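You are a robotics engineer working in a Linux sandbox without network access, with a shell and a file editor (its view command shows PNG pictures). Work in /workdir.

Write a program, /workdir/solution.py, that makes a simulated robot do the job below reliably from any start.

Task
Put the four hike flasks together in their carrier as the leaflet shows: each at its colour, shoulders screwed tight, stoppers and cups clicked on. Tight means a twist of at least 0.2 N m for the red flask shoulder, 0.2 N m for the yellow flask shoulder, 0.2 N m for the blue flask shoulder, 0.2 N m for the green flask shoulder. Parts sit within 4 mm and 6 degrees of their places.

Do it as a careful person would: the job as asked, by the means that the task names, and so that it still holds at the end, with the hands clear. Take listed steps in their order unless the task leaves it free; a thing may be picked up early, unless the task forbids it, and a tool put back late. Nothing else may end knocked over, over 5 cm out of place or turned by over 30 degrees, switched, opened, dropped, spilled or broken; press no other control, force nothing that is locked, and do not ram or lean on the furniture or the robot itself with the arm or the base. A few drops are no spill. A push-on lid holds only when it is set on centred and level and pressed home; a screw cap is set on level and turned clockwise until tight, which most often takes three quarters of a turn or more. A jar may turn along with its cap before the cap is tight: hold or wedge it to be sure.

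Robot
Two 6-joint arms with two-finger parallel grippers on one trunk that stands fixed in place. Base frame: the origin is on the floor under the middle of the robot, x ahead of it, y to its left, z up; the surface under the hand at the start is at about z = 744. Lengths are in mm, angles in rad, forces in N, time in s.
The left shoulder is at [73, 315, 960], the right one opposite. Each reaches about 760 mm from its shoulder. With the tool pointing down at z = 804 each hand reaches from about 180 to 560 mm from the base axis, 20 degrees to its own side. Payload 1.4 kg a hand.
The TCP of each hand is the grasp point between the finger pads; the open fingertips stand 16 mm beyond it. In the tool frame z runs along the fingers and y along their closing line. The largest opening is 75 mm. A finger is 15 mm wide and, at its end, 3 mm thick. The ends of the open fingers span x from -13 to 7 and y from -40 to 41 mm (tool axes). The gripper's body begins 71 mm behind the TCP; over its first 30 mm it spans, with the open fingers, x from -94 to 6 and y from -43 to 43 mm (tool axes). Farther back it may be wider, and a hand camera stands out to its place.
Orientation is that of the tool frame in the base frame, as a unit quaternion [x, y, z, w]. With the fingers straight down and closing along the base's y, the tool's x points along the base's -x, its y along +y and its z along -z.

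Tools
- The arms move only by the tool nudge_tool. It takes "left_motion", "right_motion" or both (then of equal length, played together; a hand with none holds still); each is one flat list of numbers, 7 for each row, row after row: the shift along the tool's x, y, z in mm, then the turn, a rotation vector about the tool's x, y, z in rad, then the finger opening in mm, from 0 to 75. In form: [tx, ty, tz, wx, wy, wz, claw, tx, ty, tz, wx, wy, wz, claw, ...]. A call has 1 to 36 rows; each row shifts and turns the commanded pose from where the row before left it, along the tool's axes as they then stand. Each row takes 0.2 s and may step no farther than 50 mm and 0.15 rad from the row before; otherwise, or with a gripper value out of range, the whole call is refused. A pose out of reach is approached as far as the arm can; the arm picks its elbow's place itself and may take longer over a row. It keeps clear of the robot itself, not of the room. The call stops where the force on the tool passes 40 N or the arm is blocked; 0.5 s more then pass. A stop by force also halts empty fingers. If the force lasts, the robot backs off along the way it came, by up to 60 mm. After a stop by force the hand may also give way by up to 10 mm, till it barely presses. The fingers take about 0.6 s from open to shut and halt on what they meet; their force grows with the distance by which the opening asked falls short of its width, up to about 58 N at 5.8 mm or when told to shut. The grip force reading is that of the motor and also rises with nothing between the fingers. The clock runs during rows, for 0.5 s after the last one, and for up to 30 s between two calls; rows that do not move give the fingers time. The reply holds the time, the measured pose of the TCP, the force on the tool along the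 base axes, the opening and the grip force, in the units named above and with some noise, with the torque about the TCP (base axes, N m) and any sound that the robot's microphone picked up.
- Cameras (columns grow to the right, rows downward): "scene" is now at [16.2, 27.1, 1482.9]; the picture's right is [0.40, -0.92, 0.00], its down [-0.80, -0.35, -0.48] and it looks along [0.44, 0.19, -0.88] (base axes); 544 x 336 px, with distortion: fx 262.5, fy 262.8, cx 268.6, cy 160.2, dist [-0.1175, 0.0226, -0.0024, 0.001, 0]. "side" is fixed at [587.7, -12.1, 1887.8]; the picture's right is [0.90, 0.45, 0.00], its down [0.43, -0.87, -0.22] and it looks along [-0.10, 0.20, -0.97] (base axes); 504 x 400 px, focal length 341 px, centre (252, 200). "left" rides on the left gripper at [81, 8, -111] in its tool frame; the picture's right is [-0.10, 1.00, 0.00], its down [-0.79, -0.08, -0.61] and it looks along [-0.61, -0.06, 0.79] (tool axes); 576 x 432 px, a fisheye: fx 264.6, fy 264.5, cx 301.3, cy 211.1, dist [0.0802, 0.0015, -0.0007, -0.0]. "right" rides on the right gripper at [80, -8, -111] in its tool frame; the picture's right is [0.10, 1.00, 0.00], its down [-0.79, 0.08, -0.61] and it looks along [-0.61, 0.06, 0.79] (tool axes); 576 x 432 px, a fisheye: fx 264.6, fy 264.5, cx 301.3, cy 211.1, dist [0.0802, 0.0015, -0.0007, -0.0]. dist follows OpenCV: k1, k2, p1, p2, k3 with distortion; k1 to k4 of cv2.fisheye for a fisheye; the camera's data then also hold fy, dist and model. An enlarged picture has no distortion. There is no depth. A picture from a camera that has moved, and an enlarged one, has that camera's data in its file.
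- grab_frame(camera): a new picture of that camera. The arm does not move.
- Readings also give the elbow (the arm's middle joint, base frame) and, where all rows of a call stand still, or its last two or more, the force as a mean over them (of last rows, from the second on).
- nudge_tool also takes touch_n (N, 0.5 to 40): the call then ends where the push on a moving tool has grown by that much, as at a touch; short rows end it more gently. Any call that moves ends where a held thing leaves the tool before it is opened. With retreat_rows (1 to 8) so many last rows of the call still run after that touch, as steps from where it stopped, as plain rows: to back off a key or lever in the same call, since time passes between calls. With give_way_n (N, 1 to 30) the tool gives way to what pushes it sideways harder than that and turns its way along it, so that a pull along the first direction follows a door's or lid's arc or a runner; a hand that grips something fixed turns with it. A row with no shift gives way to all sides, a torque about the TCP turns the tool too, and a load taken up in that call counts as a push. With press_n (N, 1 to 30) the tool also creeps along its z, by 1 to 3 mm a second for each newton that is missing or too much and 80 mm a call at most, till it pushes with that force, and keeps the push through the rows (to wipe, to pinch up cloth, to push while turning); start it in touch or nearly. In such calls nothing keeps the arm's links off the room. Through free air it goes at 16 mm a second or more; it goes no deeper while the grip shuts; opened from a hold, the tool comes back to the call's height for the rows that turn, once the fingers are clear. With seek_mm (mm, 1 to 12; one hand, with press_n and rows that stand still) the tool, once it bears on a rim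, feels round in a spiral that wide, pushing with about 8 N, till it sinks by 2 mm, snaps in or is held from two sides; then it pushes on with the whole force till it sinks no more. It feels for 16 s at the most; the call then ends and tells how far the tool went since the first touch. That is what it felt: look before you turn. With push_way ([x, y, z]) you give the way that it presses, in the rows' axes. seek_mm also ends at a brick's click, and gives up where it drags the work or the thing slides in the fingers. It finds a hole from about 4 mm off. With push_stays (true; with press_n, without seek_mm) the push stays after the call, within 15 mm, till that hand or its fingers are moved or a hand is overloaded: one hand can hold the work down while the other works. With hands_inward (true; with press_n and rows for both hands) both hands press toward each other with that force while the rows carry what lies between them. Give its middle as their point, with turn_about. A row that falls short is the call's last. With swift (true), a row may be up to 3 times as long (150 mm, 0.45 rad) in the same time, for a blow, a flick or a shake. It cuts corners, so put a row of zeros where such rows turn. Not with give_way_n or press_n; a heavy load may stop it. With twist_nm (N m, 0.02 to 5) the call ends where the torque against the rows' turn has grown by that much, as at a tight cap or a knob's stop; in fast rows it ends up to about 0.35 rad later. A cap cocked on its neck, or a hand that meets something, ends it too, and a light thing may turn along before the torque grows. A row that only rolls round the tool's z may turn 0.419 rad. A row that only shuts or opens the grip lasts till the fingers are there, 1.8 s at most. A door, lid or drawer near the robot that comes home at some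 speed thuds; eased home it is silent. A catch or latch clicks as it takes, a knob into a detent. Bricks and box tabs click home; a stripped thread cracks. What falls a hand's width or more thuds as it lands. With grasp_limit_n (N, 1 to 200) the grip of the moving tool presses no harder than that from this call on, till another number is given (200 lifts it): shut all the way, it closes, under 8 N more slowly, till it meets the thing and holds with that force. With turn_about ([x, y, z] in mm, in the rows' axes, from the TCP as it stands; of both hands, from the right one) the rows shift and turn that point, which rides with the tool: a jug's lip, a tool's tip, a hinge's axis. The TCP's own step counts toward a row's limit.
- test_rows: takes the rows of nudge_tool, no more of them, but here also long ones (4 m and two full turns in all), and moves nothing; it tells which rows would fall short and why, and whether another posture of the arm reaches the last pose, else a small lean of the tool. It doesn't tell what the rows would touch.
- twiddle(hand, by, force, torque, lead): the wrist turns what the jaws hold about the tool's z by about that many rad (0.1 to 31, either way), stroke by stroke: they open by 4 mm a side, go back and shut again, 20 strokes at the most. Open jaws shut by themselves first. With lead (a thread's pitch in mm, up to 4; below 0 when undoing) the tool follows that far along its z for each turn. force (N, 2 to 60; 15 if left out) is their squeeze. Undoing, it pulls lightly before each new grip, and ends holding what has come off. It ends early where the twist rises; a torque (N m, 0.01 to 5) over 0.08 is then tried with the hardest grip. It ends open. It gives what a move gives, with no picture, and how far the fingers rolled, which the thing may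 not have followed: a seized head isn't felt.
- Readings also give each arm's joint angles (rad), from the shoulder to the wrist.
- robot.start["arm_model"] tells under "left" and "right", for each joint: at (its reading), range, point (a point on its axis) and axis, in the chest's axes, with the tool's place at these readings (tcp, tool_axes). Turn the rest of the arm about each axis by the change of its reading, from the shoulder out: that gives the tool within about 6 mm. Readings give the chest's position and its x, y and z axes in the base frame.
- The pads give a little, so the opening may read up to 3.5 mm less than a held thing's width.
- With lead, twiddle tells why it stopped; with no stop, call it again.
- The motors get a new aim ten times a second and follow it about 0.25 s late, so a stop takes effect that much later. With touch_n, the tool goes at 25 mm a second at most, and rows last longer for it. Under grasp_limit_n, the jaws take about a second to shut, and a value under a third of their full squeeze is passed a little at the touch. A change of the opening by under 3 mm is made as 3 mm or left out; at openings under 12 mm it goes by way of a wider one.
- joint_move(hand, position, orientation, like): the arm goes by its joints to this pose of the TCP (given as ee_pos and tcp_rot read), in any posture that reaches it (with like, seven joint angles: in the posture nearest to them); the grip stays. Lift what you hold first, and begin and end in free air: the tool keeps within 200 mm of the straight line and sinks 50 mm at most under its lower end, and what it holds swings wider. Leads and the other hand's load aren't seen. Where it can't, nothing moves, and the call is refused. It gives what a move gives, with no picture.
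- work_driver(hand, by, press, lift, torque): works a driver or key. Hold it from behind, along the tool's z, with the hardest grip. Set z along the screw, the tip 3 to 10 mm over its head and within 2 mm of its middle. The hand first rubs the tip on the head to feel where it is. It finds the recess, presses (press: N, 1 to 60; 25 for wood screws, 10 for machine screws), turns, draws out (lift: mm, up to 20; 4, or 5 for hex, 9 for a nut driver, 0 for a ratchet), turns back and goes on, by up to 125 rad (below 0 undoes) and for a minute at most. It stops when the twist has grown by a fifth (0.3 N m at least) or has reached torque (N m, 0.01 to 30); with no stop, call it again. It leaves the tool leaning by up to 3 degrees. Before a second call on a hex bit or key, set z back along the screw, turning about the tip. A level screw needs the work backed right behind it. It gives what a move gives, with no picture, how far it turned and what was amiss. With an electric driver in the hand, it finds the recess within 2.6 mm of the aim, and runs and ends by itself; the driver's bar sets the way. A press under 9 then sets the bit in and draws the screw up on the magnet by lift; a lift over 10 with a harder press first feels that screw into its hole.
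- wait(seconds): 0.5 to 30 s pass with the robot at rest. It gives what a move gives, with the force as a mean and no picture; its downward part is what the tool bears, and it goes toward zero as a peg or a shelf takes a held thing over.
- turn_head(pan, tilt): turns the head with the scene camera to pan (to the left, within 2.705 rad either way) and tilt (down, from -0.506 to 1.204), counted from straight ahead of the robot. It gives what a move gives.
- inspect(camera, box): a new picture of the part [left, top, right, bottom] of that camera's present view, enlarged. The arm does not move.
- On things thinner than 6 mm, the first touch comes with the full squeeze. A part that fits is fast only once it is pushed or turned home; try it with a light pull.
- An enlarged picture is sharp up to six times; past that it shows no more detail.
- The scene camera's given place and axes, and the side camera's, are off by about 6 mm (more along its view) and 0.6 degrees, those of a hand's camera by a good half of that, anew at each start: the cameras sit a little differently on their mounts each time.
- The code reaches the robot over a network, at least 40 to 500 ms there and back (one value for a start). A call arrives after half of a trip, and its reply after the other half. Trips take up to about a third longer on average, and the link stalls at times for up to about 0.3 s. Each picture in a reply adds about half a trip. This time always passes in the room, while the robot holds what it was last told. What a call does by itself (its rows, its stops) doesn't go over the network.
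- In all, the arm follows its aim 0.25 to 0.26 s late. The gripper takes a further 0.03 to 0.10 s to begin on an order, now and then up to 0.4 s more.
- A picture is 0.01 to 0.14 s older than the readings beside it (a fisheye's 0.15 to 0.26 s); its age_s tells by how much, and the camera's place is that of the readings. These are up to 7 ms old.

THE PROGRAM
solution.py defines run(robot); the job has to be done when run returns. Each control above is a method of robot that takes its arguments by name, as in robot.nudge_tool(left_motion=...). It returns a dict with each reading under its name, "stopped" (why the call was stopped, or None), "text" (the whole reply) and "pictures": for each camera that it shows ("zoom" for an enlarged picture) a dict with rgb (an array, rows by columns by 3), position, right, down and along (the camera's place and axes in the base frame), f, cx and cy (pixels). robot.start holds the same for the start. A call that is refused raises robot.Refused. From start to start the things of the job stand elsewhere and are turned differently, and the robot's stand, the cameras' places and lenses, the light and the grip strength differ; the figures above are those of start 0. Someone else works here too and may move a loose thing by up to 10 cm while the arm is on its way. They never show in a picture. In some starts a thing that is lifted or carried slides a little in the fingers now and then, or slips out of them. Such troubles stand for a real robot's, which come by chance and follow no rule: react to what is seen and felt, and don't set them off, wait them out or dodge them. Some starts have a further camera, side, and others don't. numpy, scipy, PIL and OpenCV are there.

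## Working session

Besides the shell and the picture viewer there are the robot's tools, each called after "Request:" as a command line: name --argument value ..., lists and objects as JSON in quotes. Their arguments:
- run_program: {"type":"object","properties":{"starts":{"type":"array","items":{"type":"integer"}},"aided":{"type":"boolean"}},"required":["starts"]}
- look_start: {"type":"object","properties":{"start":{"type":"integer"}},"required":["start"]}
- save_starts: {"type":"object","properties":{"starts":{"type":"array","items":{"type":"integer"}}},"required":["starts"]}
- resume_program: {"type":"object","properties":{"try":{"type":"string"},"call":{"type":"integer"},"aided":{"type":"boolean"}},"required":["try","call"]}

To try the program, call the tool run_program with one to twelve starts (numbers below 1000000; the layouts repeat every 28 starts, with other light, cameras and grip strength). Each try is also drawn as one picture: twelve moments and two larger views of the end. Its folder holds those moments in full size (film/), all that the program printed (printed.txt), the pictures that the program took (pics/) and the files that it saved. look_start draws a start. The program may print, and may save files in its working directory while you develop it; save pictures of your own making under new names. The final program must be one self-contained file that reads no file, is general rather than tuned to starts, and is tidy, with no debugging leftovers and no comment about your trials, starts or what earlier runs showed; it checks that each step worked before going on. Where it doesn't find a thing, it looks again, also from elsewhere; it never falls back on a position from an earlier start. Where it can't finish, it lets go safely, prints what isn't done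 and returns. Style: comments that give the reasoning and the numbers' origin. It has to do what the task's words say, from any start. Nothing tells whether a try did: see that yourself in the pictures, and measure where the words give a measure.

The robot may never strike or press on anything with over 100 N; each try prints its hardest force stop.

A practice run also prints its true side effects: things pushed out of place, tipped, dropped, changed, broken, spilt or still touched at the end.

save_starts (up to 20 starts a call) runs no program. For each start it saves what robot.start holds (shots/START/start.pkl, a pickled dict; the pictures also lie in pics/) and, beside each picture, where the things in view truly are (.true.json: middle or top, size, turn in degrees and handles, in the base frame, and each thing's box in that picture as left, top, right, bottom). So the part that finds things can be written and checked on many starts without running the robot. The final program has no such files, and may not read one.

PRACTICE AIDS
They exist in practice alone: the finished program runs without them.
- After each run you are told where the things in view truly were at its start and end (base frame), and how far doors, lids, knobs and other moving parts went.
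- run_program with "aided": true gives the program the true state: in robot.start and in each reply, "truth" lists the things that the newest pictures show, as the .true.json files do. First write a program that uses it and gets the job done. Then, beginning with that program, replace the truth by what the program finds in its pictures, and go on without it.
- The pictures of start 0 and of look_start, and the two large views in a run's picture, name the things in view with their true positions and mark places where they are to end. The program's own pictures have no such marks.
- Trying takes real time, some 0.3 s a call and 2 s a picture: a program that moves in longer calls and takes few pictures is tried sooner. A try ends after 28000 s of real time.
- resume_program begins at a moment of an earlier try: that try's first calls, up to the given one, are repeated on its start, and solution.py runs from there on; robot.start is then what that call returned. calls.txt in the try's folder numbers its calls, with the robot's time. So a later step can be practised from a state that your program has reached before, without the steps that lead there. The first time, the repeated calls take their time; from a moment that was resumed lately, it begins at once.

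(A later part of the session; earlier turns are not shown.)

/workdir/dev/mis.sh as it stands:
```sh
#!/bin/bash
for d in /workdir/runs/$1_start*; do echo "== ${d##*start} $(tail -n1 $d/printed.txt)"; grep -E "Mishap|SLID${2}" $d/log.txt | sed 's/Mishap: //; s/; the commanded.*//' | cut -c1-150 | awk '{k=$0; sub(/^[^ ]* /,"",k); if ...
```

Request:
run_program --starts '[13,58,59,61,65,69]' --aided true

```text
start 13: the program ran to its end; ended at 2669 s after 1050 calls; force stops 0; side effects: none; picture: runs/041_start13/film.png
truly, at the start (base frame, mm): flask carrier middle [559.0, 249.0, 755.0], turned 100.0 degrees; red flask case middle [481.0, 648.0, 798.0], turned 83.0 degrees; flask liner middle [590.0, -17.0, 808.0], turned -83.0 degrees; yellow flask case middle [432.0, 508.0, 798.0], turned -86.0 degrees; flask liner middle [523.0, 8.0, 808.0], turned -170.0 degrees; blue flask case middle [654.0, 709.0, 798.0], turned 53.0 degrees; flask liner middle [575.0, -240.0, 808.0], turned 28.0 degrees; green flask case middle [374.0, 714.0, 798.0], turned 161.0 degrees; flask liner middle [579.0, -145.0, 808.0], turned 167.0 degrees; red flask shoulder middle [328.0, 520.0, 755.0], turned -54.0 degrees; flask stopper middle [381.0, 386.0, 750.0], turned -125.0 degrees; red flask cup middle [489.0, -148.0, 759.0], turned 86.0 degrees; yellow flask shoulder middle [306.0, 319.0, 755.0], turned 77.0 degrees; flask stopper middle [394.0, 277.0, 750.0], turned -155.0 degrees; yellow flask cup middle [398.0, -45.0, 759.0], turned 125.0 degrees; blue flask shoulder middle [306.0, 620.0, 755.0], turned -99.0 degrees
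truly, at the end (base frame, mm): flask carrier middle [558.0, 249.0, 755.0], turned 99.0 degrees; red flask case middle [568.0, 128.0, 805.0], turned -71.0 degrees; flask liner middle [554.0, 208.0, 820.0], turned -163.0 degrees; yellow flask case middle [555.0, 208.0, 805.0], turned 148.0 degrees; flask liner middle [568.0, 128.0, 820.0], turned 138.0 degrees; blue flask case middle [542.0, 287.0, 805.0], turned 155.0 degrees; flask liner middle [529.0, 366.0, 820.0], turned -61.0 degrees; green flask case middle [528.0, 366.0, 805.0], turned -36.0 degrees; flask liner middle [542.0, 286.0, 820.0], turned 24.0 degrees; red flask shoulder middle [568.0, 128.0, 876.0], turned 172.0 degrees; red flask cup middle [568.0, 128.0, 896.0], turned 80.0 degrees; yellow flask shoulder middle [555.0, 208.0, 876.0], turned -79.0 degrees; flask stopper middle [554.0, 208.0, 895.0], turned -179.0 degrees; yellow flask cup middle [555.0, 208.0, 896.0], turned 121.0 degrees; blue flask shoulder middle [542.0, 287.0, 876.0], turned 50.0 degrees; flask stopper middle [542.0, 286.0, 895.0], turned -119.0 degrees
[5, 5, 5, 5] mishaps 1 real 2670 cpu 233 MB 776 1 1 2

start 58: the program ran to its end; ended at 2523 s after 1015 calls; force stops 0; side effects: none; picture: runs/041_start58/film.png
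truly, at the start (base frame, mm): flask carrier middle [557.0, 217.0, 753.0], turned -95.0 degrees; red flask case middle [528.0, 474.0, 795.0], turned -173.0 degrees; flask liner middle [434.0, -285.0, 806.0], turned 62.0 degrees; yellow flask case middle [689.0, 380.0, 795.0], turned -173.0 degrees; flask liner middle [675.0, -194.0, 806.0], turned -131.0 degrees; blue flask case middle [721.0, 535.0, 795.0], turned -7.0 degrees; flask liner middle [678.0, -102.0, 806.0], turned -148.0 degrees; green flask case middle [509.0, 587.0, 795.0], turned -143.0 degrees; flask liner middle [680.0, 57.0, 806.0], turned -153.0 degrees; red flask shoulder middle [383.0, 551.0, 753.0], turned -107.0 degrees; flask stopper middle [461.0, 351.0, 748.0], turned -102.0 degrees; red flask cup middle [328.0, -98.0, 756.0], turned 106.0 degrees; yellow flask shoulder middle [360.0, 300.0, 753.0], turned 146.0 degrees; flask stopper middle [448.0, 298.0, 748.0], turned -74.0 degrees; yellow flask cup middle [456.0, -39.0, 756.0], turned -129.0 degrees; blue flask shoulder middle [527.0, 726.0, 753.0], turned 138.0 degrees
truly, at the end (base frame, mm): flask carrier middle [557.0, 217.0, 753.0], turned -95.0 degrees; red flask case middle [578.0, 336.0, 802.0], turned 41.0 degrees; flask liner middle [556.0, 97.0, 818.0], turned 43.0 degrees; yellow flask case middle [571.0, 256.0, 802.0], turned 127.0 degrees; flask liner middle [572.0, 256.0, 818.0], turned -160.0 degrees; blue flask case middle [564.0, 177.0, 802.0], turned -165.0 degrees; flask liner middle [564.0, 177.0, 818.0], turned 178.0 degrees; green flask case middle [556.0, 97.0, 802.0], turned 103.0 degrees; flask liner middle [578.0, 336.0, 818.0], turned 74.0 degrees; red flask shoulder middle [578.0, 336.0, 873.0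], turned 84.0 degrees; flask stopper middle [572.0, 256.0, 892.0], turned -109.0 degrees; red flask cup middle [578.0, 336.0, 893.0], turned 172.0 degrees; yellow flask shoulder middle [571.0, 256.0, 873.0], turned 67.0 degrees; flask stopper middle [564.0, 177.0, 892.0], turned -135.0 degrees; yellow flask cup middle [571.0, 256.0, 893.0], turned -135.0 degrees; blue flask shoulder middle [564.0, 177.0, 873.0], turned -16.0 degrees
[5, 5, 5, 5] mishaps 0 real 2583 cpu 190 MB 369 1 1 2

start 59: the program ran to its end; ended at 2208 s after 879 calls; force stops 0; side effects: none; picture: runs/041_start59/film.png
truly, at the start (base frame, mm): flask carrier middle [477.0, 232.0, 751.0], turned -96.0 degrees; red flask case middle [462.0, 704.0, 794.0], turned -84.0 degrees; flask liner middle [596.0, 123.0, 804.0], turned -50.0 degrees; yellow flask case middle [606.0, 231.0, 794.0], turned -140.0 degrees; flask liner middle [517.0, -139.0, 804.0], turned -43.0 degrees; blue flask case middle [449.0, 574.0, 794.0], turned 100.0 degrees; flask liner middle [445.0, -41.0, 804.0], turned 139.0 degrees; green flask case middle [511.0, 452.0, 794.0], turned -122.0 degrees; flask liner middle [468.0, -243.0, 804.0], turned -54.0 degrees; red flask shoulder middle [354.0, 490.0, 751.0], turned -99.0 degrees; flask stopper middle [389.0, 333.0, 746.0], turned -89.0 degrees; red flask cup middle [295.0, -231.0, 755.0], turned 0.0 degrees; yellow flask shoulder middle [315.0, 302.0, 751.0], turned -166.0 degrees; flask stopper middle [307.0, 223.0, 746.0], turned -75.0 degrees; yellow flask cup middle [358.0, -88.0, 755.0], turned -93.0 degrees; blue flask shoulder middle [352.0, 588.0, 751.0], turned 4.0 degrees
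truly, at the end (base frame, mm): flask carrier middle [476.0, 232.0, 751.0], turned -96.0 degrees; red flask case middle [499.0, 351.0, 801.0], turned 95.0 degrees; flask liner middle [498.0, 351.0, 816.0], turned -159.0 degrees; yellow flask case middle [491.0, 271.0, 801.0], turned -178.0 degrees; flask liner middle [481.0, 192.0, 816.0], turned -174.0 degrees; blue flask case middle [482.0, 192.0, 801.0], turned -73.0 degrees; flask liner middle [472.0, 113.0, 816.0], turned -40.0 degrees; green flask case middle [473.0, 112.0, 801.0], turned -60.0 degrees; flask liner middle [491.0, 271.0, 816.0], turned -107.0 degrees; red flask shoulder middle [499.0, 351.0, 871.0], turned 42.0 degrees; red flask cup middle [499.0, 351.0, 892.0], turned 134.0 degrees; yellow flask shoulder middle [491.0, 271.0, 871.0], turned 101.0 degrees; flask stopper middle [498.0, 351.0, 890.0], turned 19.0 degrees; yellow flask cup middle [491.0, 271.0, 892.0], turned 32.0 degrees; blue flask shoulder middle [482.0, 192.0, 871.0], turned 113.0 degrees; flask stopper middle [472.0, 113.0, 890.0], turned -137.0 degrees
[5, 5, 5, 5] mishaps 0 real 2351 cpu 169 MB 385 1 1 2

start 61: the program ran to its end; ended at 2585 s after 958 calls; force stops 0; side effects: none; picture: runs/041_start61/film.png
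truly, at the start (base frame, mm): flask carrier middle [587.0, 303.0, 763.0], turned 72.0 degrees; red flask case middle [470.0, 572.0, 806.0], turned -8.0 degrees; flask liner middle [516.0, -152.0, 816.0], turned 174.0 degrees; yellow flask case middle [614.0, 540.0, 806.0], turned -147.0 degrees; flask liner middle [477.0, 7.0, 816.0], turned -3.0 degrees; blue flask case middle [568.0, 652.0, 806.0], turned 88.0 degrees; flask liner middle [444.0, -76.0, 816.0], turned -176.0 degrees; green flask case middle [527.0, 790.0, 806.0], turned -39.0 degrees; flask liner middle [697.0, -3.0, 816.0], turned 15.0 degrees; red flask shoulder middle [356.0, 546.0, 763.0], turned -27.0 degrees; flask stopper middle [437.0, 368.0, 758.0], turned -90.0 degrees; red flask cup middle [388.0, -162.0, 767.0], turned -114.0 degrees; yellow flask shoulder middle [366.0, 314.0, 763.0], turned 102.0 degrees; flask stopper middle [434.0, 311.0, 758.0], turned -81.0 degrees; yellow flask cup middle [358.0, -5.0, 767.0], turned -57.0 degrees; blue flask shoulder middle [373.0, 679.0, 763.0], turned -126.0 degrees
truly, at the end (base frame, mm): flask carrier middle [587.0, 303.0, 763.0], turned 72.0 degrees; red flask case middle [540.0, 193.0, 813.0], turned -152.0 degrees; flask liner middle [566.0, 269.0, 828.0], turned 78.0 degrees; yellow flask case middle [566.0, 268.0, 813.0], turned 89.0 degrees; flask liner middle [614.0, 421.0, 828.0], turned -27.0 degrees; blue flask case middle [590.0, 345.0, 813.0], turned -74.0 degrees; flask liner middle [591.0, 345.0, 828.0], turned 103.0 degrees; green flask case middle [614.0, 421.0, 813.0], turned 175.0 degrees; flask liner middle [540.0, 193.0, 828.0], turned -40.0 degrees; red flask shoulder middle [540.0, 193.0, 884.0], turned -171.0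 degrees; flask stopper middle [591.0, 345.0, 903.0], turned -141.0 degrees; red flask cup middle [540.0, 193.0, 904.0], turned -45.0 degrees; yellow flask shoulder middle [566.0, 268.0, 884.0], turned -75.0 degrees; flask stopper middle [566.0, 269.0, 903.0], turned -21.0 degrees; yellow flask cup middle [566.0, 268.0, 904.0], turned 14.0 degrees; blue flask shoulder middle [590.0, 345.0, 884.0], turned 46.0 degrees
[5, 5, 5, 5] mishaps 0 real 2677 cpu 169 MB 362 1 1 2

start 65: the program ran to its end; ended at 3102 s after 1101 calls; force stops 0; side effects: none; picture: runs/041_start65/film.png
truly, at the start (base frame, mm): flask carrier middle [557.0, 278.0, 762.0], turned -87.0 degrees; red flask case middle [474.0, 515.0, 804.0], turned -17.0 degrees; flask liner middle [543.0, -13.0, 815.0], turned -114.0 degrees; yellow flask case middle [672.0, 318.0, 804.0], turned 98.0 degrees; flask liner middle [518.0, -193.0, 815.0], turned 14.0 degrees; blue flask case middle [601.0, 789.0, 804.0], turned -73.0 degrees; flask liner middle [595.0, -107.0, 815.0], turned 30.0 degrees; green flask case middle [658.0, 586.0, 804.0], turned 176.0 degrees; flask liner middle [697.0, -11.0, 815.0], turned -17.0 degrees; red flask shoulder middle [374.0, 554.0, 762.0], turned -103.0 degrees; flask stopper middle [437.0, 422.0, 757.0], turned -81.0 degrees; red flask cup middle [407.0, -104.0, 765.0], turned -101.0 degrees; yellow flask shoulder middle [331.0, 359.0, 762.0], turned 3.0 degrees; flask stopper middle [424.0, 347.0, 757.0], turned -94.0 degrees; yellow flask cup middle [421.0, -15.0, 765.0], turned -79.0 degrees; blue flask shoulder middle [314.0, 661.0, 762.0], turned -97.0 degrees
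truly, at the end (base frame, mm): flask carrier middle [557.0, 277.0, 762.0], turned -87.0 degrees; red flask case middle [560.0, 398.0, 811.0], turned -103.0 degrees; flask liner middle [572.0, 159.0, 827.0], turned 115.0 degrees; yellow flask case middle [565.0, 318.0, 811.0], turned 46.0 degrees; flask liner middle [561.0, 398.0, 827.0], turned 17.0 degrees; blue flask case middle [569.0, 239.0, 811.0], turned 136.0 degrees; flask liner middle [569.0, 238.0, 827.0], turned 11.0 degrees; green flask case middle [572.0, 159.0, 811.0], turned -11.0 degrees; flask liner middle [565.0, 319.0, 827.0], turned -65.0 degrees; red flask shoulder middle [560.0, 398.0, 882.0], turned 165.0 degrees; flask stopper middle [561.0, 398.0, 901.0], turned -78.0 degrees; red flask cup middle [560.0, 398.0, 903.0], turned -9.0 degrees; yellow flask shoulder middle [565.0, 318.0, 882.0], turned -137.0 degrees; flask stopper middle [572.0, 159.0, 901.0], turned -126.0 degrees; yellow flask cup middle [565.0, 318.0, 903.0], turned -65.0 degrees; blue flask shoulder middle [569.0, 239.0, 882.0], turned 165.0 degrees
[5, 5, 5, 5] mishaps 1 real 2872 cpu 186 MB 366 1 1 2

start 69: the program ran to its end; ended at 2558 s after 965 calls; force stops 0; side effects: none; picture: runs/041_start69/film.png
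truly, at the start (base frame, mm): flask carrier middle [559.0, 249.0, 752.0], turned 100.0 degrees; red flask case middle [481.0, 648.0, 795.0], turned 83.0 degrees; flask liner middle [590.0, -17.0, 805.0], turned -83.0 degrees; yellow flask case middle [432.0, 508.0, 795.0], turned -86.0 degrees; flask liner middle [523.0, 8.0, 805.0], turned -170.0 degrees; blue flask case middle [654.0, 709.0, 795.0], turned 53.0 degrees; flask liner middle [575.0, -240.0, 805.0], turned 28.0 degrees; green flask case middle [374.0, 714.0, 795.0], turned 161.0 degrees; flask liner middle [579.0, -145.0, 805.0], turned 167.0 degrees; red flask shoulder middle [328.0, 520.0, 752.0], turned -54.0 degrees; flask stopper middle [381.0, 386.0, 747.0], turned -125.0 degrees; red flask cup middle [489.0, -148.0, 756.0], turned 86.0 degrees; yellow flask shoulder middle [306.0, 319.0, 752.0], turned 77.0 degrees; flask stopper middle [394.0, 277.0, 747.0], turned -155.0 degrees; yellow flask cup middle [398.0, -45.0, 756.0], turned 125.0 degrees; blue flask shoulder middle [306.0, 620.0, 752.0], turned -99.0 degrees
truly, at the end (base frame, mm): flask carrier middle [558.0, 249.0, 752.0], turned 99.0 degrees; red flask case middle [569.0, 130.0, 802.0], turned -142.0 degrees; flask liner middle [554.0, 208.0, 817.0], turned -173.0 degrees; yellow flask case middle [555.0, 208.0, 802.0], turned 141.0 degrees; flask liner middle [568.0, 129.0, 817.0], turned 67.0 degrees; blue flask case middle [543.0, 286.0, 802.0], turned 162.0 degrees; flask liner middle [527.0, 366.0, 817.0], turned -47.0 degrees; green flask case middle [528.0, 366.0, 802.0], turned -32.0 degrees; flask liner middle [544.0, 286.0, 817.0], turned 34.0 degrees; red flask shoulder middle [569.0, 130.0, 873.0], turned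 104.0 degrees; flask stopper middle [568.0, 129.0, 892.0], turned -160.0 degrees; red flask cup middle [569.0, 130.0, 893.0], turned 79.0 degrees; yellow flask shoulder middle [555.0, 208.0, 873.0], turned -81.0 degrees; flask stopper middle [554.0, 208.0, 892.0], turned 180.0 degrees; yellow flask cup middle [555.0, 208.0, 893.0], turned 127.0 degrees; blue flask shoulder middle [543.0, 286.0, 873.0], turned 54.0 degrees
[5, 5, 5, 5] mishaps 0 real 2558 cpu 173 MB 359 1 1 2
```

```bash
cd /workdir; dev/mis.sh 041
```

```text
== 13 [5, 5, 5, 5] mishaps 1 real 2670 cpu 233 MB 776 1 1 2
282/696 the right arm stopped in row 6 (right hand): the held thing left the tool
993/2536   SLID yellow cup [ -0.7   1.1 -20.5] [0.7 2.  0. ] 0.95
== 58 [5, 5, 5, 5] mishaps 0 real 2583 cpu 190 MB 369 1 1 2
== 59 [5, 5, 5, 5] mishaps 0 real 2351 cpu 169 MB 385 1 1 2
== 61 [5, 5, 5, 5] mishaps 0 real 2677 cpu 169 MB 362 1 1 2
== 65 [5, 5, 5, 5] mishaps 1 real 2872 cpu 186 MB 366 1 1 2
523/1477 the left arm does not get to [568. 231. 887.].
== 69 [5, 5, 5, 5] mishaps 0 real 2558 cpu 173 MB 359 1 1 2
```

```bash
cd /workdir; wc -l src/*.py; cat dev/build.sh; ls runs | tail -20
```

```text
   136 src/a_geometry.py
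   202 src/b_shapes.py
   206 src/c_vision.py
   395 src/d_world.py
   197 src/e_arm.py
   258 src/f_plan.py
   230 src/g_sight.py
   431 src/h_job.py
  2055 total
#!/bin/bash
# build.sh N : dev build that aborts after N mishaps;  build.sh final
cd /workdir; cat src/*.py > solution.py
if [ "$1" != final ]; then cat dev/hooks.py >> solution.py; echo "MAXMIS=$1" >> solution.py; echo "$2" >> solution.py; fi
python -m py_compile solution.py && wc -l solution.py; rm -rf __pycache__
039_start4
039_start7
040_start1
040_start13
040_start56
040_start57
040_start58
040_start59
040_start61
040_start62
040_start64
040_start65
040_start66
040_start69
041_start13
041_start58
041_start59
041_start61
041_start65
041_start69
```

```bash
cd /workdir; cat src/a_geometry.py src/b_shapes.py
```

```text
"""Put four flasks together in their carrier: cases, liners, shoulders, stoppers, cups.

The head camera finds all parts by their outlines. The hand cameras then measure each part
and its seat from close by; one Kalman filter joins all these pictures and so also learns
how far the arms truly are from their readings. Lengths are in mm, angles in rad.
"""
import functools
import itertools
from collections import Counter, namedtuple

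import cv2
import numpy as np
from scipy.spatial import ConvexHull
from scipy.spatial.transform import Rotation

# ---------------------------------------------------------------------------- geometry

UP = np.array([0.0, 0.0, 1.0])


def unit(v):
    v = np.asarray(v, float)
    return v / (np.linalg.norm(v, axis=-1, keepdims=True) + 1e-12)


def rotation(vector):
    return Rotation.from_rotvec(vector).as_matrix()


def rotation_vector(matrix):
    return Rotation.from_matrix(matrix).as_rotvec()


def about(axis, angle):
    """Rotation about the x (0), y (1) or z (2) axis."""
    i, j = (axis + 1) % 3, (axis + 2) % 3
    matrix = np.eye(3)
    matrix[i, i] = matrix[j, j] = np.cos(angle)
    matrix[j, i] = np.sin(angle)
    matrix[i, j] = -matrix[j, i]
    return matrix


def frame(turn=np.eye(3), place=(0, 0, 0)):
    pose = np.eye(4)
    pose[:3, :3], pose[:3, 3] = turn, place
    return pose


def inverse(pose):
    return frame(pose[:3, :3].T, -pose[:3, :3].T @ pose[:3, 3])


def carry(pose, points):
    return np.asarray(points) @ pose[:3, :3].T + pose[:3, 3]


def shifted(pose, by):
    return frame(pose[:3, :3], pose[:3, 3] + by)


def twist(motion, pivot):
    """The transform that turns by motion[3:] about the pivot and shifts by motion[:3]."""
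    turn = rotation(motion[3:])
    return frame(turn, pivot + motion[:3] - turn @ pivot)


def twist_columns(axes, origins, pivot):
    """How turns about these axes shift and turn a body, taken at the pivot: 6 x n."""
    return np.vstack([np.cross(axes, pivot - origins).T, axes.T])


def bearing(vector):
    return np.arctan2(vector[1], vector[0])


# ---------------------------------------------------------------------------- kinematics

# Link lengths and joint ranges, from the robot's arm model. Joint 1 turns the arm's plane,
# joints 2 to 4 bend in that plane, and joints 5 and 6 cross at the wrist.
ARM_BASE = {"left": np.array([60.0, 300.0, 960.0]), "right": np.array([60.0, -300.0, 960.0])}
SHOULDER_OUT, UPPER_ARM, WRIST_LINK = 20.0, 264.0, 74.0
FOREARM = np.array([-60.0, 0.0, 245.0])
WRIST_TO_TCP = np.array([44.0, 0.0, 166.3])
JOINT_MIN = np.array([-2.58, -1.535, 0.035, -1.535, -1.535, -2.059])
JOINT_MAX = np.array([2.58, 2.059, 3.054, 1.535, 1.535, 2.059])
STRAIGHT_ELBOW = np.arctan2(-FOREARM[0], FOREARM[2])


def tool_pose(place, heading, tilt):
    """Fingers closing level, and pointing down but for a tilt out toward the heading."""
    return frame(about(2, heading) @ about(1, np.pi - tilt), place)


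def forward(side, q):
    """The tool's pose, and each joint's axis with a point on it."""
    plane = about(2, q[0])
    upper = plane @ about(1, q[1])
    fore = upper @ about(1, q[2])
    link = fore @ about(1, q[3])
    tool = link @ about(0, q[4]) @ about(2, q[5])
    shoulder = ARM_BASE[side] + SHOULDER_OUT * plane[:, 0]
    elbow = shoulder + UPPER_ARM * upper[:, 2]
    fourth = elbow + fore @ FOREARM
    wrist = fourth + WRIST_LINK * link[:, 2]
    axes = np.array([UP, plane[:, 1], plane[:, 1], plane[:, 1], link[:, 0], tool[:, 2]])
    origins = np.array([ARM_BASE[side], shoulder, elbow, fourth, wrist, wrist])
    return frame(tool, wrist + tool @ WRIST_TO_TCP), axes, origins


def jacobian(side, q, pivot):
    _, axes, origins = forward(side, q)
    return twist_columns(axes, origins, pivot)


def backward(side, pose):
    """The joint angles for a tool pose, and the room that the elbow has left: below zero when
    it is nearly straight, as the tool can hardly be steered along the arm there."""
    wrist = carry(pose, -WRIST_TO_TCP) - ARM_BASE[side]
    first = bearing(wrist)
    m = about(2, -first) @ pose[:3, :3]
    pitch = (np.arctan2(m[0, 2], m[2, 2]) + np.pi / 2) % (2 * np.pi) - np.pi / 2
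    out = np.hypot(wrist[0], wrist[1]) - SHOULDER_OUT - WRIST_LINK * np.sin(pitch)
    high = wrist[2] - WRIST_LINK * np.cos(pitch)
    fore = np.linalg.norm(FOREARM)
    cosine = (out ** 2 + high ** 2 - UPPER_ARM ** 2 - fore ** 2) / (2 * UPPER_ARM * fore)
    needed = np.arccos(np.clip(cosine, -1, 1))
    bend = max(needed, 0.1)
    second = np.arctan2(out, high) - np.arctan2(fore * np.sin(bend),
                                                UPPER_ARM + fore * np.cos(bend))
    third = bend + STRAIGHT_ELBOW
    q = np.array([first, second, third, pitch - second - third,
                  -np.arcsin(np.clip(m[1, 2], -1, 1)), np.arctan2(m[1, 0], m[1, 1])])
    return q, (needed - 0.15) / 3


# ---------------------------------------------------------------------------- shapes

COLOURS = ("red", "yellow", "blue", "green")


def circle(radius, height, angles):
    """Points on a level circle about the z axis, and their tangents."""
    c, s = np.cos(angles), np.sin(angles)
    return np.c_[radius * c, radius * s, 0 * c + height], np.c_[-s, c, 0 * c]


class Turned:
    """A solid of revolution. Its profile of (radius, height) runs up the outside and back
    down the inside; marks are the profile's corners that show as edges from the front too,
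    top is how the middle of its top looks, where that tells it from other things, and leans
    are the angles from upright, in degrees, at which it can lie on its side, steadiest first."""

    def __init__(self, profile, marks, top=None, leans=(90,)):
        self.profile, self.marks, self.top = np.array(profile, float), marks, top
        self.leans = np.radians(leans)
        self.radius, self.height = self.profile.max(axis=0)
        self.middle = UP * self.height / 2
        self.reach, self.width = np.hypot(self.radius, self.height / 2), self.radius
        self.along = unit(np.diff(self.profile, axis=0))
        self.normal = np.c_[self.along[:, 1], -self.along[:, 0]]
        self.ways = circle(1.0, 0.0, np.linspace(-np.pi / 2, np.pi / 2, 9))[0][:, :2].T
        self.extents = (self.profile @ self.ways).max(axis=0)

    def extent(self, way):
        """How far the shape reaches from its origin in this direction."""
        return np.max(self.profile @ (np.linalg.norm(way[:2]), way[2]))

    def distance(self, points):
        """How far points are from the shape's convex hull."""
        planar = np.stack([np.hypot(points[..., 0], points[..., 1]), points[..., 2]], axis=-1)
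        return (planar @ self.ways - self.extents).max(axis=-1)

    def hides(self, points, eye):
        """Whether the sight line from each point to the eye crosses a cone of the profile."""
        length = np.linalg.norm(eye - points, axis=1)
        way = (eye - points) / length[:, None]
        start, step = self.profile[:-1], np.diff(self.profile, axis=0)
        rise = np.where(abs(step[:, 1:]) < 0.02, 0.02, step[:, 1:])
        slope = step[:, :1] / rise
        r0, r1 = start[:, :1] + slope * (points[:, 2] - start[:, 1:]), slope * way[:, 2]
        a = (way[:, :2] ** 2).sum(1) - r1 ** 2 + 1e-12
        b = (points[:, :2] * way[:, :2]).sum(1) - r0 * r1
        square = b * b - a * ((points[:, :2] ** 2).sum(1) - r0 ** 2)
        hidden = np.zeros(len(points), bool)
        for sign in (-1, 1):
            t = (sign * np.sqrt(np.maximum(square, 0)) - b) / a
            share = (points[:, 2] + t * way[:, 2] - start[:, 1:]) / rise
            hidden |= ((square > 0) & (t > 0.7) & (t < length) & (abs(share - 0.5) <= 0.5)).any(0)
        return hidden

    def contour(self, eye, step):
        """Points and tangents of the silhouette and the marks, about a step apart."""
        away, toward = np.hypot(eye[0], eye[1]) + 1e-6, bearing(eye)
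        pieces = []
        for i, (corner, along, normal) in enumerate(zip(self.profile, self.along, self.normal)):
            side = self.profile[i + 1] - corner
            count = int(round(np.linalg.norm(side) / step))
            if normal[0] > 0.05 and count:
                cosine = (corner[0] - normal[1] * (eye[2] - corner[1]) / normal[0]) / away
                line = corner + np.outer((np.arange(count) + 0.5) / count, side)
                for sign in (-1, 1) if abs(cosine) < 1 else ():
                    plane = np.array([about(2, toward + sign * np.arccos(cosine))[:, 0], UP])
                    pieces.append((line @ plane, np.tile(along @ plane, (count, 1))))
            if i and corner[0] > 0:
                angles = np.arange(0, 2 * np.pi, step / corner[0])
                before, after = [n[0] * (away * np.cos(angles) - corner[0])
                                 + n[1] * (eye[2] - corner[1]) > 0
                                 for n in self.normal[i - 1:i + 1]]
                convex = self.normal[i - 1] @ along < 0
                shows = ((before != after) & convex) | (before & after & (i in self.marks))
                pieces.append(circle(*corner, angles[shows] + toward))
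        return [np.vstack(part) for part in zip(*pieces)]

    def patches(self, eye, colour):
        """Points of the outside that face the eye, under the colour that they should show."""
        heights = np.linspace(0.1, 0.95, 6) * self.height
        top = self.profile[:, 1].argmax()
        radii = np.interp(heights, self.profile[2:top + 1, 1], self.profile[2:top + 1, 0])
        angles = bearing(eye) + np.linspace(-1.0, 1.0, 5)
        found = {colour: np.vstack([circle(r - 2, z, angles)[0] for r, z in zip(radii, heights)])}
        if self.top and eye[2] - self.height > 0.2 * np.hypot(eye[0], eye[1]):
            found[self.top] = circle(7, self.height, np.arange(6.0))[0]
        return found


class Faceted:
    """A convex solid with lines on it that show as edges, and coloured patches."""

    def __init__(self, corners, lines=(), patches=None):
        self.corners = np.array(corners, float)
        self.planes = np.unique(ConvexHull(self.corners).equations.round(6), axis=0)
        self.middle = self.corners.mean(axis=0)
        self.reach = self.width = np.linalg.norm(self.corners - self.middle, axis=1).max()
        self.lines, self.coloured = [np.array(line, float) for line in lines], patches or {}

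    def distance(self, points):
        """How far points are outside the farthest face: their distance, or a bit less."""
        return (points @ self.planes[:, :3].T + self.planes[:, 3]).max(axis=-1)

    def hides(self, points, eye):
        out = points @ self.planes[:, :3].T + self.planes[:, 3] + 0.3
        rate = (eye - points) @ self.planes[:, :3].T + 1e-9
        enters = np.where(rate < 0, -out / rate, 0).max(axis=1)
        return enters < np.where(rate > 0, -out / rate, 1).min(axis=1)

    def contour(self, eye, step):
        points, tangents = [], []
        for line in self.lines:
            sides = np.diff(line, axis=0)
            run = np.r_[0, np.cumsum(np.linalg.norm(sides, axis=1))]
            at = np.arange(min(step, run[-1]) / 2, run[-1], step)
            which = np.searchsorted(run, at) - 1
            tangents.append(unit(sides[which]))
            points.append(line[which] + (at - run[which])[:, None] * tangents[-1])
        return np.vstack(points), np.vstack(tangents)

    def patches(self, eye, colour):
        return self.coloured


def box(*spans):
    return list(itertools.product(*spans))


# All sizes below were measured on enlarged pictures of the parts and of the gripper.
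WELLS = {colour: np.array([-120.0 + 80 * i, 10.0, 7.0]) for i, colour in enumerate(COLOURS)}


class Carrier(Faceted):
    """The wooden block: four wells of radius 30.5 with a 2 mm chamfer, a label before each."""

    def __init__(self):
        def loop(xs, first, second):
            return [(xs[i], *(first, second)[j])
                    for i, j in ((0, 0), (1, 0), (1, 1), (0, 1), (0, 0))]
        lines, labels = [loop((-165, 165), (-54, 40), (54, 40))], {}
        for colour, (x, _, _) in WELLS.items():
            lines.append(loop((x - 28, x + 28), (-49.5, 40.3), (-28.5, 40.3)))
            lines.append(loop((x - 28, x + 28), (-54.3, 10), (-54.3, 30)))
            labels[colour] = np.array(box(x + np.linspace(-24, 24, 5), (-46.5, -31.5), [40.3]))
        # The solid ends below the chamfers, so that it does not hide their lower edges.
        super().__init__(box((-165, 165), (-54, 54), (0, 38)), lines, labels)

    def contour(self, eye, step):
        pieces = [super().contour(eye, 1.5 * step)]
        out, tangents = circle(1.0, 0.0, np.arange(0, 2 * np.pi, step / 32.5))
        for x, y, _ in WELLS.values():
            rim = np.array([x, y, 40]) + 32.5 * out
            faces_eye = ((eye - rim) * (UP - out)).sum(axis=1) > 0
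            pieces.append((rim - 2 * faces_eye[:, None] * (out + UP), tangents))
        return [np.vstack(part) for part in zip(*pieces)]


def leaflet_board():
    """The leaning board, with its foot along y: its edges and the rules of its 4 x 2 panels."""
    lean = about(1, 0.54)
    lines = [[(0, -212, z), (0, 212, z)] for z in (0, 139, 271.5, 302)]
    lines += [[(0, y, 8), (0, y, 271)] for y in (-212, -101.5, 0, 101.5, 212)]
    corners = box((0, 4), (-212, 212), (0, 302))
    return Faceted(np.array(corners) @ lean.T, np.array(lines, float) @ lean.T)


def finger(sign):
    """A finger in tool axes, with its pad in the plane y = 0."""
    corners = ((7, 17, 4.5), (-8, 17, 4.5), (-66, -42, 22), (10, -62, 30))
    return Faceted([(x, sign * y, z) for x, z, thick in corners for y in (-1, thick)])


def gripper():
    """The gripper's body. Its lines are the open fingers as their own camera sees them."""
    edge = np.array([(-31.2, 37.5, -22), (-15, 37.5, 4), (4.6, 37.5, 16), (4.6, 40.8, 16),
                     (6, 43.2, -2), (7, 43.8, -12), (7, 55.3, -40)])
    return Faceted(box((-94, 12), (-48, 48), (-190, -58)), [edge, edge * (1, -1, 1)])


SHAPES = {
    "case": Turned([(0, 0), (27.3, 0), (29.55, 2.4), (29.5, 22), (29.9, 27), (29.9, 88),
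                    (29.6, 93), (29.65, 112.8), (26.55, 112.8), (26.4, 124.9), (24.5, 125.3),
                    (24.5, 3), (0, 3)], marks=[10]),
    "liner": Turned([(0, 0), (20, 0), (22.2, 1.4), (23.1, 4), (23.15, 117.6), (16, 128.8),
                     (15.9, 145.4), (12.1, 145.6), (12.1, 3), (0, 3)], marks=[7], top="dark"),
    "shoulder": Turned([(26.8, 14), (26.8, 0), (29.9, 0), (29.85, 16.7), (26.3, 16.7),
                        (26.4, 26.5), (20.3, 39.6), (16.9, 40.1), (16.9, 33), (26.8, 14)],
                       marks=[1, 7], leans=(115, 90)),
    "stopper": Turned([(0, 0), (9.5, 0), (11.7, 4), (12.1, 7), (12.1, 11), (11.7, 14.3),
                       (15.9, 14.3), (15.9, 29.5), (15.3, 30.2), (0, 30.2)],
                      marks=[3, 4, 8], top="white", leans=(90, 70)),
    "cup": Turned([(25.5, 44), (27, 0), (29.75, 0), (29.7, 9), (28.3, 43.8), (25.8, 47),
                   (0, 47)], marks=[1], leans=(92,)),
    "carrier": Carrier(),
    "leaflet": leaflet_board(),
    "gripper": gripper(),
}
FINGERS = {sign: finger(sign) for sign in (-1, 1)}
PLATE = Faceted(box((-80, 160), (-430, 430), (700, 863)))  # the arms are mounted on it
```

```bash
cd /workdir; cat src/c_vision.py
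```

```text
# ---------------------------------------------------------------------------- pictures

DIRECTIONS = 12   # edge directions that are told apart in a search
HALF_EDGE = 0.03  # the contrast per pixel that counts as half an edge (an 8 % step)
HUES = {"red": (357, 15), "yellow": (49, 16), "blue": (219, 20), "green": (133, 32)}  # degrees


def sample(image, pixels):
    pixels = pixels.astype(np.float32)
    return cv2.remap(image, pixels[..., 0], pixels[..., 1], cv2.INTER_LINEAR)


def contrast(slopes, light):
    """Slopes of brightness and of two colour differences, relative to the light that is there:
    so an edge is as strong in shade as in sun. The 14 keeps the grain of dark parts down."""
    return slopes / (light + 14) @ np.float32([[1 / 3] * 3, [0.6, -0.6, 0], [0.3, 0.3, -0.6]]).T


def stitch(tiles):
    """One picture from enlargements of one camera; they differ only in scale and centre."""
    f = np.median([tile["f"] for tile in tiles])
    ends = np.array([(np.array([(0, 0), tile["rgb"].shape[1::-1]]) - (tile["cx"], tile["cy"]))
                     * f / tile["f"] for tile in tiles])
    low = ends.min(axis=(0, 1))
    width, height = (ends.max(axis=(0, 1)) - low).astype(int)
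    rgb = np.zeros((height, width, 3), np.uint8)
    for tile, (start, _) in zip(tiles, ends):
        scale = f / tile["f"]
        warp = np.c_[scale * np.eye(2), start - low + (scale - 1) / 2]
        cv2.warpAffine(tile["rgb"], warp, (width, height), rgb, cv2.INTER_CUBIC,
                       cv2.BORDER_TRANSPARENT)
    return dict(tiles[0], rgb=rgb, f=f, cx=-low[0], cy=-low[1])


def light_colour(rgb):
    """Most of any whole view is the grey table, so its median is the colour of the light."""
    lit = cv2.blur(rgb, (3, 3))[::4, ::4].reshape(-1, 3).astype(np.float32)
    lit = lit[lit.sum(axis=1) > 150]
    return np.median(lit / lit.mean(axis=1)[:, None], axis=0) if len(lit) else 1


class Picture:
    """A picture with its lens. Its edges and colours are worked out when they are first needed."""

    def __init__(self, data, cast=None):
        self.data, self.rgb, self.f, self.maps = data, data["rgb"], data["f"], {}
        self.size = np.array(self.rgb.shape[1::-1])
        self.cast = light_colour(self.rgb) if cast is None else cast
        axes = np.column_stack([data["right"], data["down"], data["along"]])
        self.pose_read = frame(Rotation.from_matrix(axes).as_matrix(), data["position"])

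    def smooth(self):
        return cv2.GaussianBlur(self.rgb.astype(np.float32), (0, 0), 0.9)

    def slopes(self):
        return [cv2.Scharr(self.smooth, -1, dx, 1 - dx) / 32 for dx in (1, 0)]

    def pixels(self, points):
        """Where points in camera axes lie in the array."""
        x, y, z = np.moveaxis(points, -1, 0)
        k = self.data.get("dist", np.zeros(5))
        if self.data.get("model") == "fisheye":
            out = np.hypot(x, y) + 1e-9
            angle = np.arctan2(out, z)
            gain = angle * np.polyval([*k[3::-1], 1], angle ** 2) / out
            u, v = x * gain, y * gain
        else:
            u, v = x / np.maximum(z, 1), y / np.maximum(z, 1)
        return np.stack([self.f * u + self.data["cx"],
                         self.data.get("fy", self.f) * v + self.data["cy"]], axis=-1) - 0.5

    def inside(self, pixels, margin=3):
        inside = ((pixels > margin) & (pixels < self.size - 1 - margin)).all(axis=-1)
        if self.data.get("model") == "fisheye":  # its corners are black, from 1.23 f outward
            out = np.linalg.norm(pixels - (self.data["cx"], self.data["cy"]), axis=-1)
            inside &= out < 1.23 * self.f - margin
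        return inside

    def look_up(self, maps, layer, pixels):
        """The maps' values at the nearest pixels, from 0 to 1; outside the picture 0.2."""
        u, v = np.moveaxis((pixels + 0.5).astype(np.int32), -1, 0)
        inside = (u >= 0) & (u < self.size[0]) & (v >= 0) & (v < self.size[1])
        return np.where(inside, maps[layer, v * inside, u * inside], 51) / np.float32(255)

    def edge_maps(self, slack):
        """For each direction, how clear an edge there is within slack pixels of each pixel."""
        if "ridges" not in self.maps:
            gx, gy = [contrast(slope, self.smooth) for slope in self.slopes]
            xx, xy, yy = [cv2.blur(np.einsum("ijk,ijk->ij", a, b), (3, 3))
                          for a, b in ((gx, gx), (gx, gy), (gy, gy))]
            edge, angle = np.sqrt(np.hypot(xx - yy, 2 * xy)), np.arctan2(2 * xy, xx - yy) / 2
            # Only an edge's crest counts, or strong edges would match from far off.
            here = np.dstack(np.meshgrid(*map(np.arange, self.size.astype(np.float32))))
            across = np.dstack([np.cos(angle), np.sin(angle)])
            crest = edge >= np.maximum(sample(edge, here + across), sample(edge, here - across))
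            edge = 255 * crest * edge ** 2 / (edge ** 2 + (0.6 * HALF_EDGE) ** 2)
            layer = angle * (DIRECTIONS / np.pi)
            self.maps["ridges"] = [
                (edge * np.clip(1.7 - abs((layer - k + 6) % DIRECTIONS - 6), 0, 1)).astype(np.uint8)
                for k in range(DIRECTIONS)]
        if slack not in self.maps:
            disc = cv2.getStructuringElement(cv2.MORPH_ELLIPSE, (2 * slack + 1,) * 2)
            self.maps[slack] = np.array([cv2.blur(cv2.dilate(ridges, disc), (slack | 1,) * 2)
                                         for ridges in self.maps["ridges"]])
        return self.maps[slack]

    def colour_map(self, colour):
        """How well each pixel shows the colour."""
        if "hsv" not in self.maps:
            self.maps["hsv"] = cv2.cvtColor((self.smooth + 3) / self.cast, cv2.COLOR_RGB2HSV)
        if colour not in self.maps:
            hue, saturation, value = cv2.split(self.maps["hsv"])
            match = 1 - np.clip((saturation - 0.18) / 0.13, 0, 1)
            if colour in HUES:
                middle, spread = HUES[colour]
                off = abs((hue - middle + 180) % 360 - 180) / spread
                match = (1 - match) * np.clip(3 - 2 * off, 0, 1)
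            elif colour != "grey":
                light = value / cv2.blur(value, (int(0.12 * self.f),) * 2)
                match = (match * np.clip((light - 0.9) / 0.12, 0, 1) if colour == "white"
                         else np.clip((1 - light) / 0.25, 0, 1))
            self.maps[colour] = (255 * match).astype(np.uint8)[None]
        return self.maps[colour]

    def edges_across(self, pixels, normals, reach):
        """The edges on a short line across each outline point: offsets and strengths."""
        steps = np.arange(-reach - 1, reach + 2)
        tangents = normals[:, ::-1] * (-1, 1)
        line = pixels[:, None] + steps[:, None] * normals[:, None]
        slopes = np.array([np.mean([sample(slope, line + side * tangents[:, None])
                                    for side in (-1.5, 0, 1.5)], axis=0) for slope in self.slopes])
        across, along = [np.einsum("dpsc,pd->psc", slopes, way) for way in (normals, tangents)]
        # The plain slope tells where an edge is; its contrast would peak on the dark side.
        slope = np.linalg.norm(across, axis=2)
        before, here, after = slope[:, :-2], slope[:, 1:-1], slope[:, 2:]
        peak = (here > before) & (here >= after)
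        across, along = np.linalg.norm(contrast([across, along], sample(self.smooth, line)), axis=3)
        edge = np.maximum(across - 2 * along - 0.003, 0)[:, 1:-1] * peak
        vertex = 0.5 * (after - before) / np.maximum(2 * here - after - before, 1e-6)
        return steps[1:-1] + vertex * peak, edge / (edge + HALF_EDGE)


class Outline:
    """What a shape should look like in a picture, and how that changes as the shape moves."""

    def __init__(self, picture, camera, shape, pose, blockers=(), spacing=5):
        self.picture, self.to_camera, self.eye = picture, inverse(camera), camera[:3, 3]
        self.shape, self.pose, self.pivot = shape, pose, carry(pose, shape.middle)
        self.blockers = [b for b in blockers if self.may_hide(*b)]
        self.scale = picture.f / np.linalg.norm(self.eye - self.pivot)  # pixels per mm
        own_eye = carry(inverse(pose), self.eye)
        step = np.clip(spacing / self.scale, shape.reach / 30, shape.reach / 5)
        points, tangents = shape.contour(own_eye, step)
        free = ~shape.hides(points, own_eye)
        points, tangents = carry(pose, points[free]), tangents[free] @ pose[:3, :3].T
        shown = self.shown(points)
        self.share = shown.mean() if len(shown) else 0.0
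        self.length = shown.sum() * step / (5.5 * shape.reach)  # about 1 for a whole silhouette
        self.points = points[shown]
        self.pixels, self.motion = self.place(self.points)
        along = unit(np.einsum("pdk,pk->pd", self.motion[..., :3], tangents[shown]))
        self.normals = along[:, ::-1] * (1, -1)

    def may_hide(self, shape, pose):
        sight, other = self.pivot - self.eye, carry(pose, shape.middle) - self.eye
        nearest = sight * np.clip(other @ sight / (sight @ sight), 0, 1)
        return np.linalg.norm(other - nearest) < shape.reach + self.shape.reach

    def project(self, points):
        return self.picture.pixels(carry(self.to_camera, points))

    def shown(self, points):
        shown = self.picture.inside(self.project(points))
        for shape, pose in self.blockers if shown.any() else ():
            # Parts in a stack are equally wide, and must not hide each other's sides.
            back = np.diag([1 + 0.6 / shape.width] * 2 + [1, 1]) @ inverse(pose)
            shown &= ~shape.hides(carry(back, points), carry(back, self.eye))
        return shown

    def place(self, points):
        """The points' pixels, and their change with a shift and turn of the shape: n x 2 x 6."""
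        pixels = self.project(points)
        shift = np.stack([self.project(points + 0.1 * e) - pixels for e in np.eye(3)], -1) * 10
        return pixels, np.dstack([shift, np.cross((points - self.pivot)[:, None], shift)])

    def edge_scores(self, motions, slack):
        """The mean edge strength along the outline after each of these small motions."""
        layer = np.round(bearing(self.normals.T) / np.pi * DIRECTIONS).astype(int) % DIRECTIONS
        pixels = self.pixels + np.moveaxis(self.motion @ motions.T, 2, 0)
        return self.picture.look_up(self.picture.edge_maps(slack), layer, pixels).mean(axis=1)

    def colour_scores(self, motions, colour):
        """The share of the shape that shows the right colour after each of these motions."""
        patches = self.shape.patches(carry(inverse(self.pose), self.eye), colour)
        scores = []
        for name, points in patches.items():
            points = carry(self.pose, points)
            pixels, motion = self.place(points[self.shown(points)])
            if len(pixels) > 2:
                pixels = pixels + np.moveaxis(motion @ motions.T, 2, 0)
                scores.append(self.picture.look_up(self.picture.colour_map(name), 0, pixels).mean(1))
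        return np.mean(scores, axis=0) if scores else np.full(len(motions), 0.5 if patches else 1)
```

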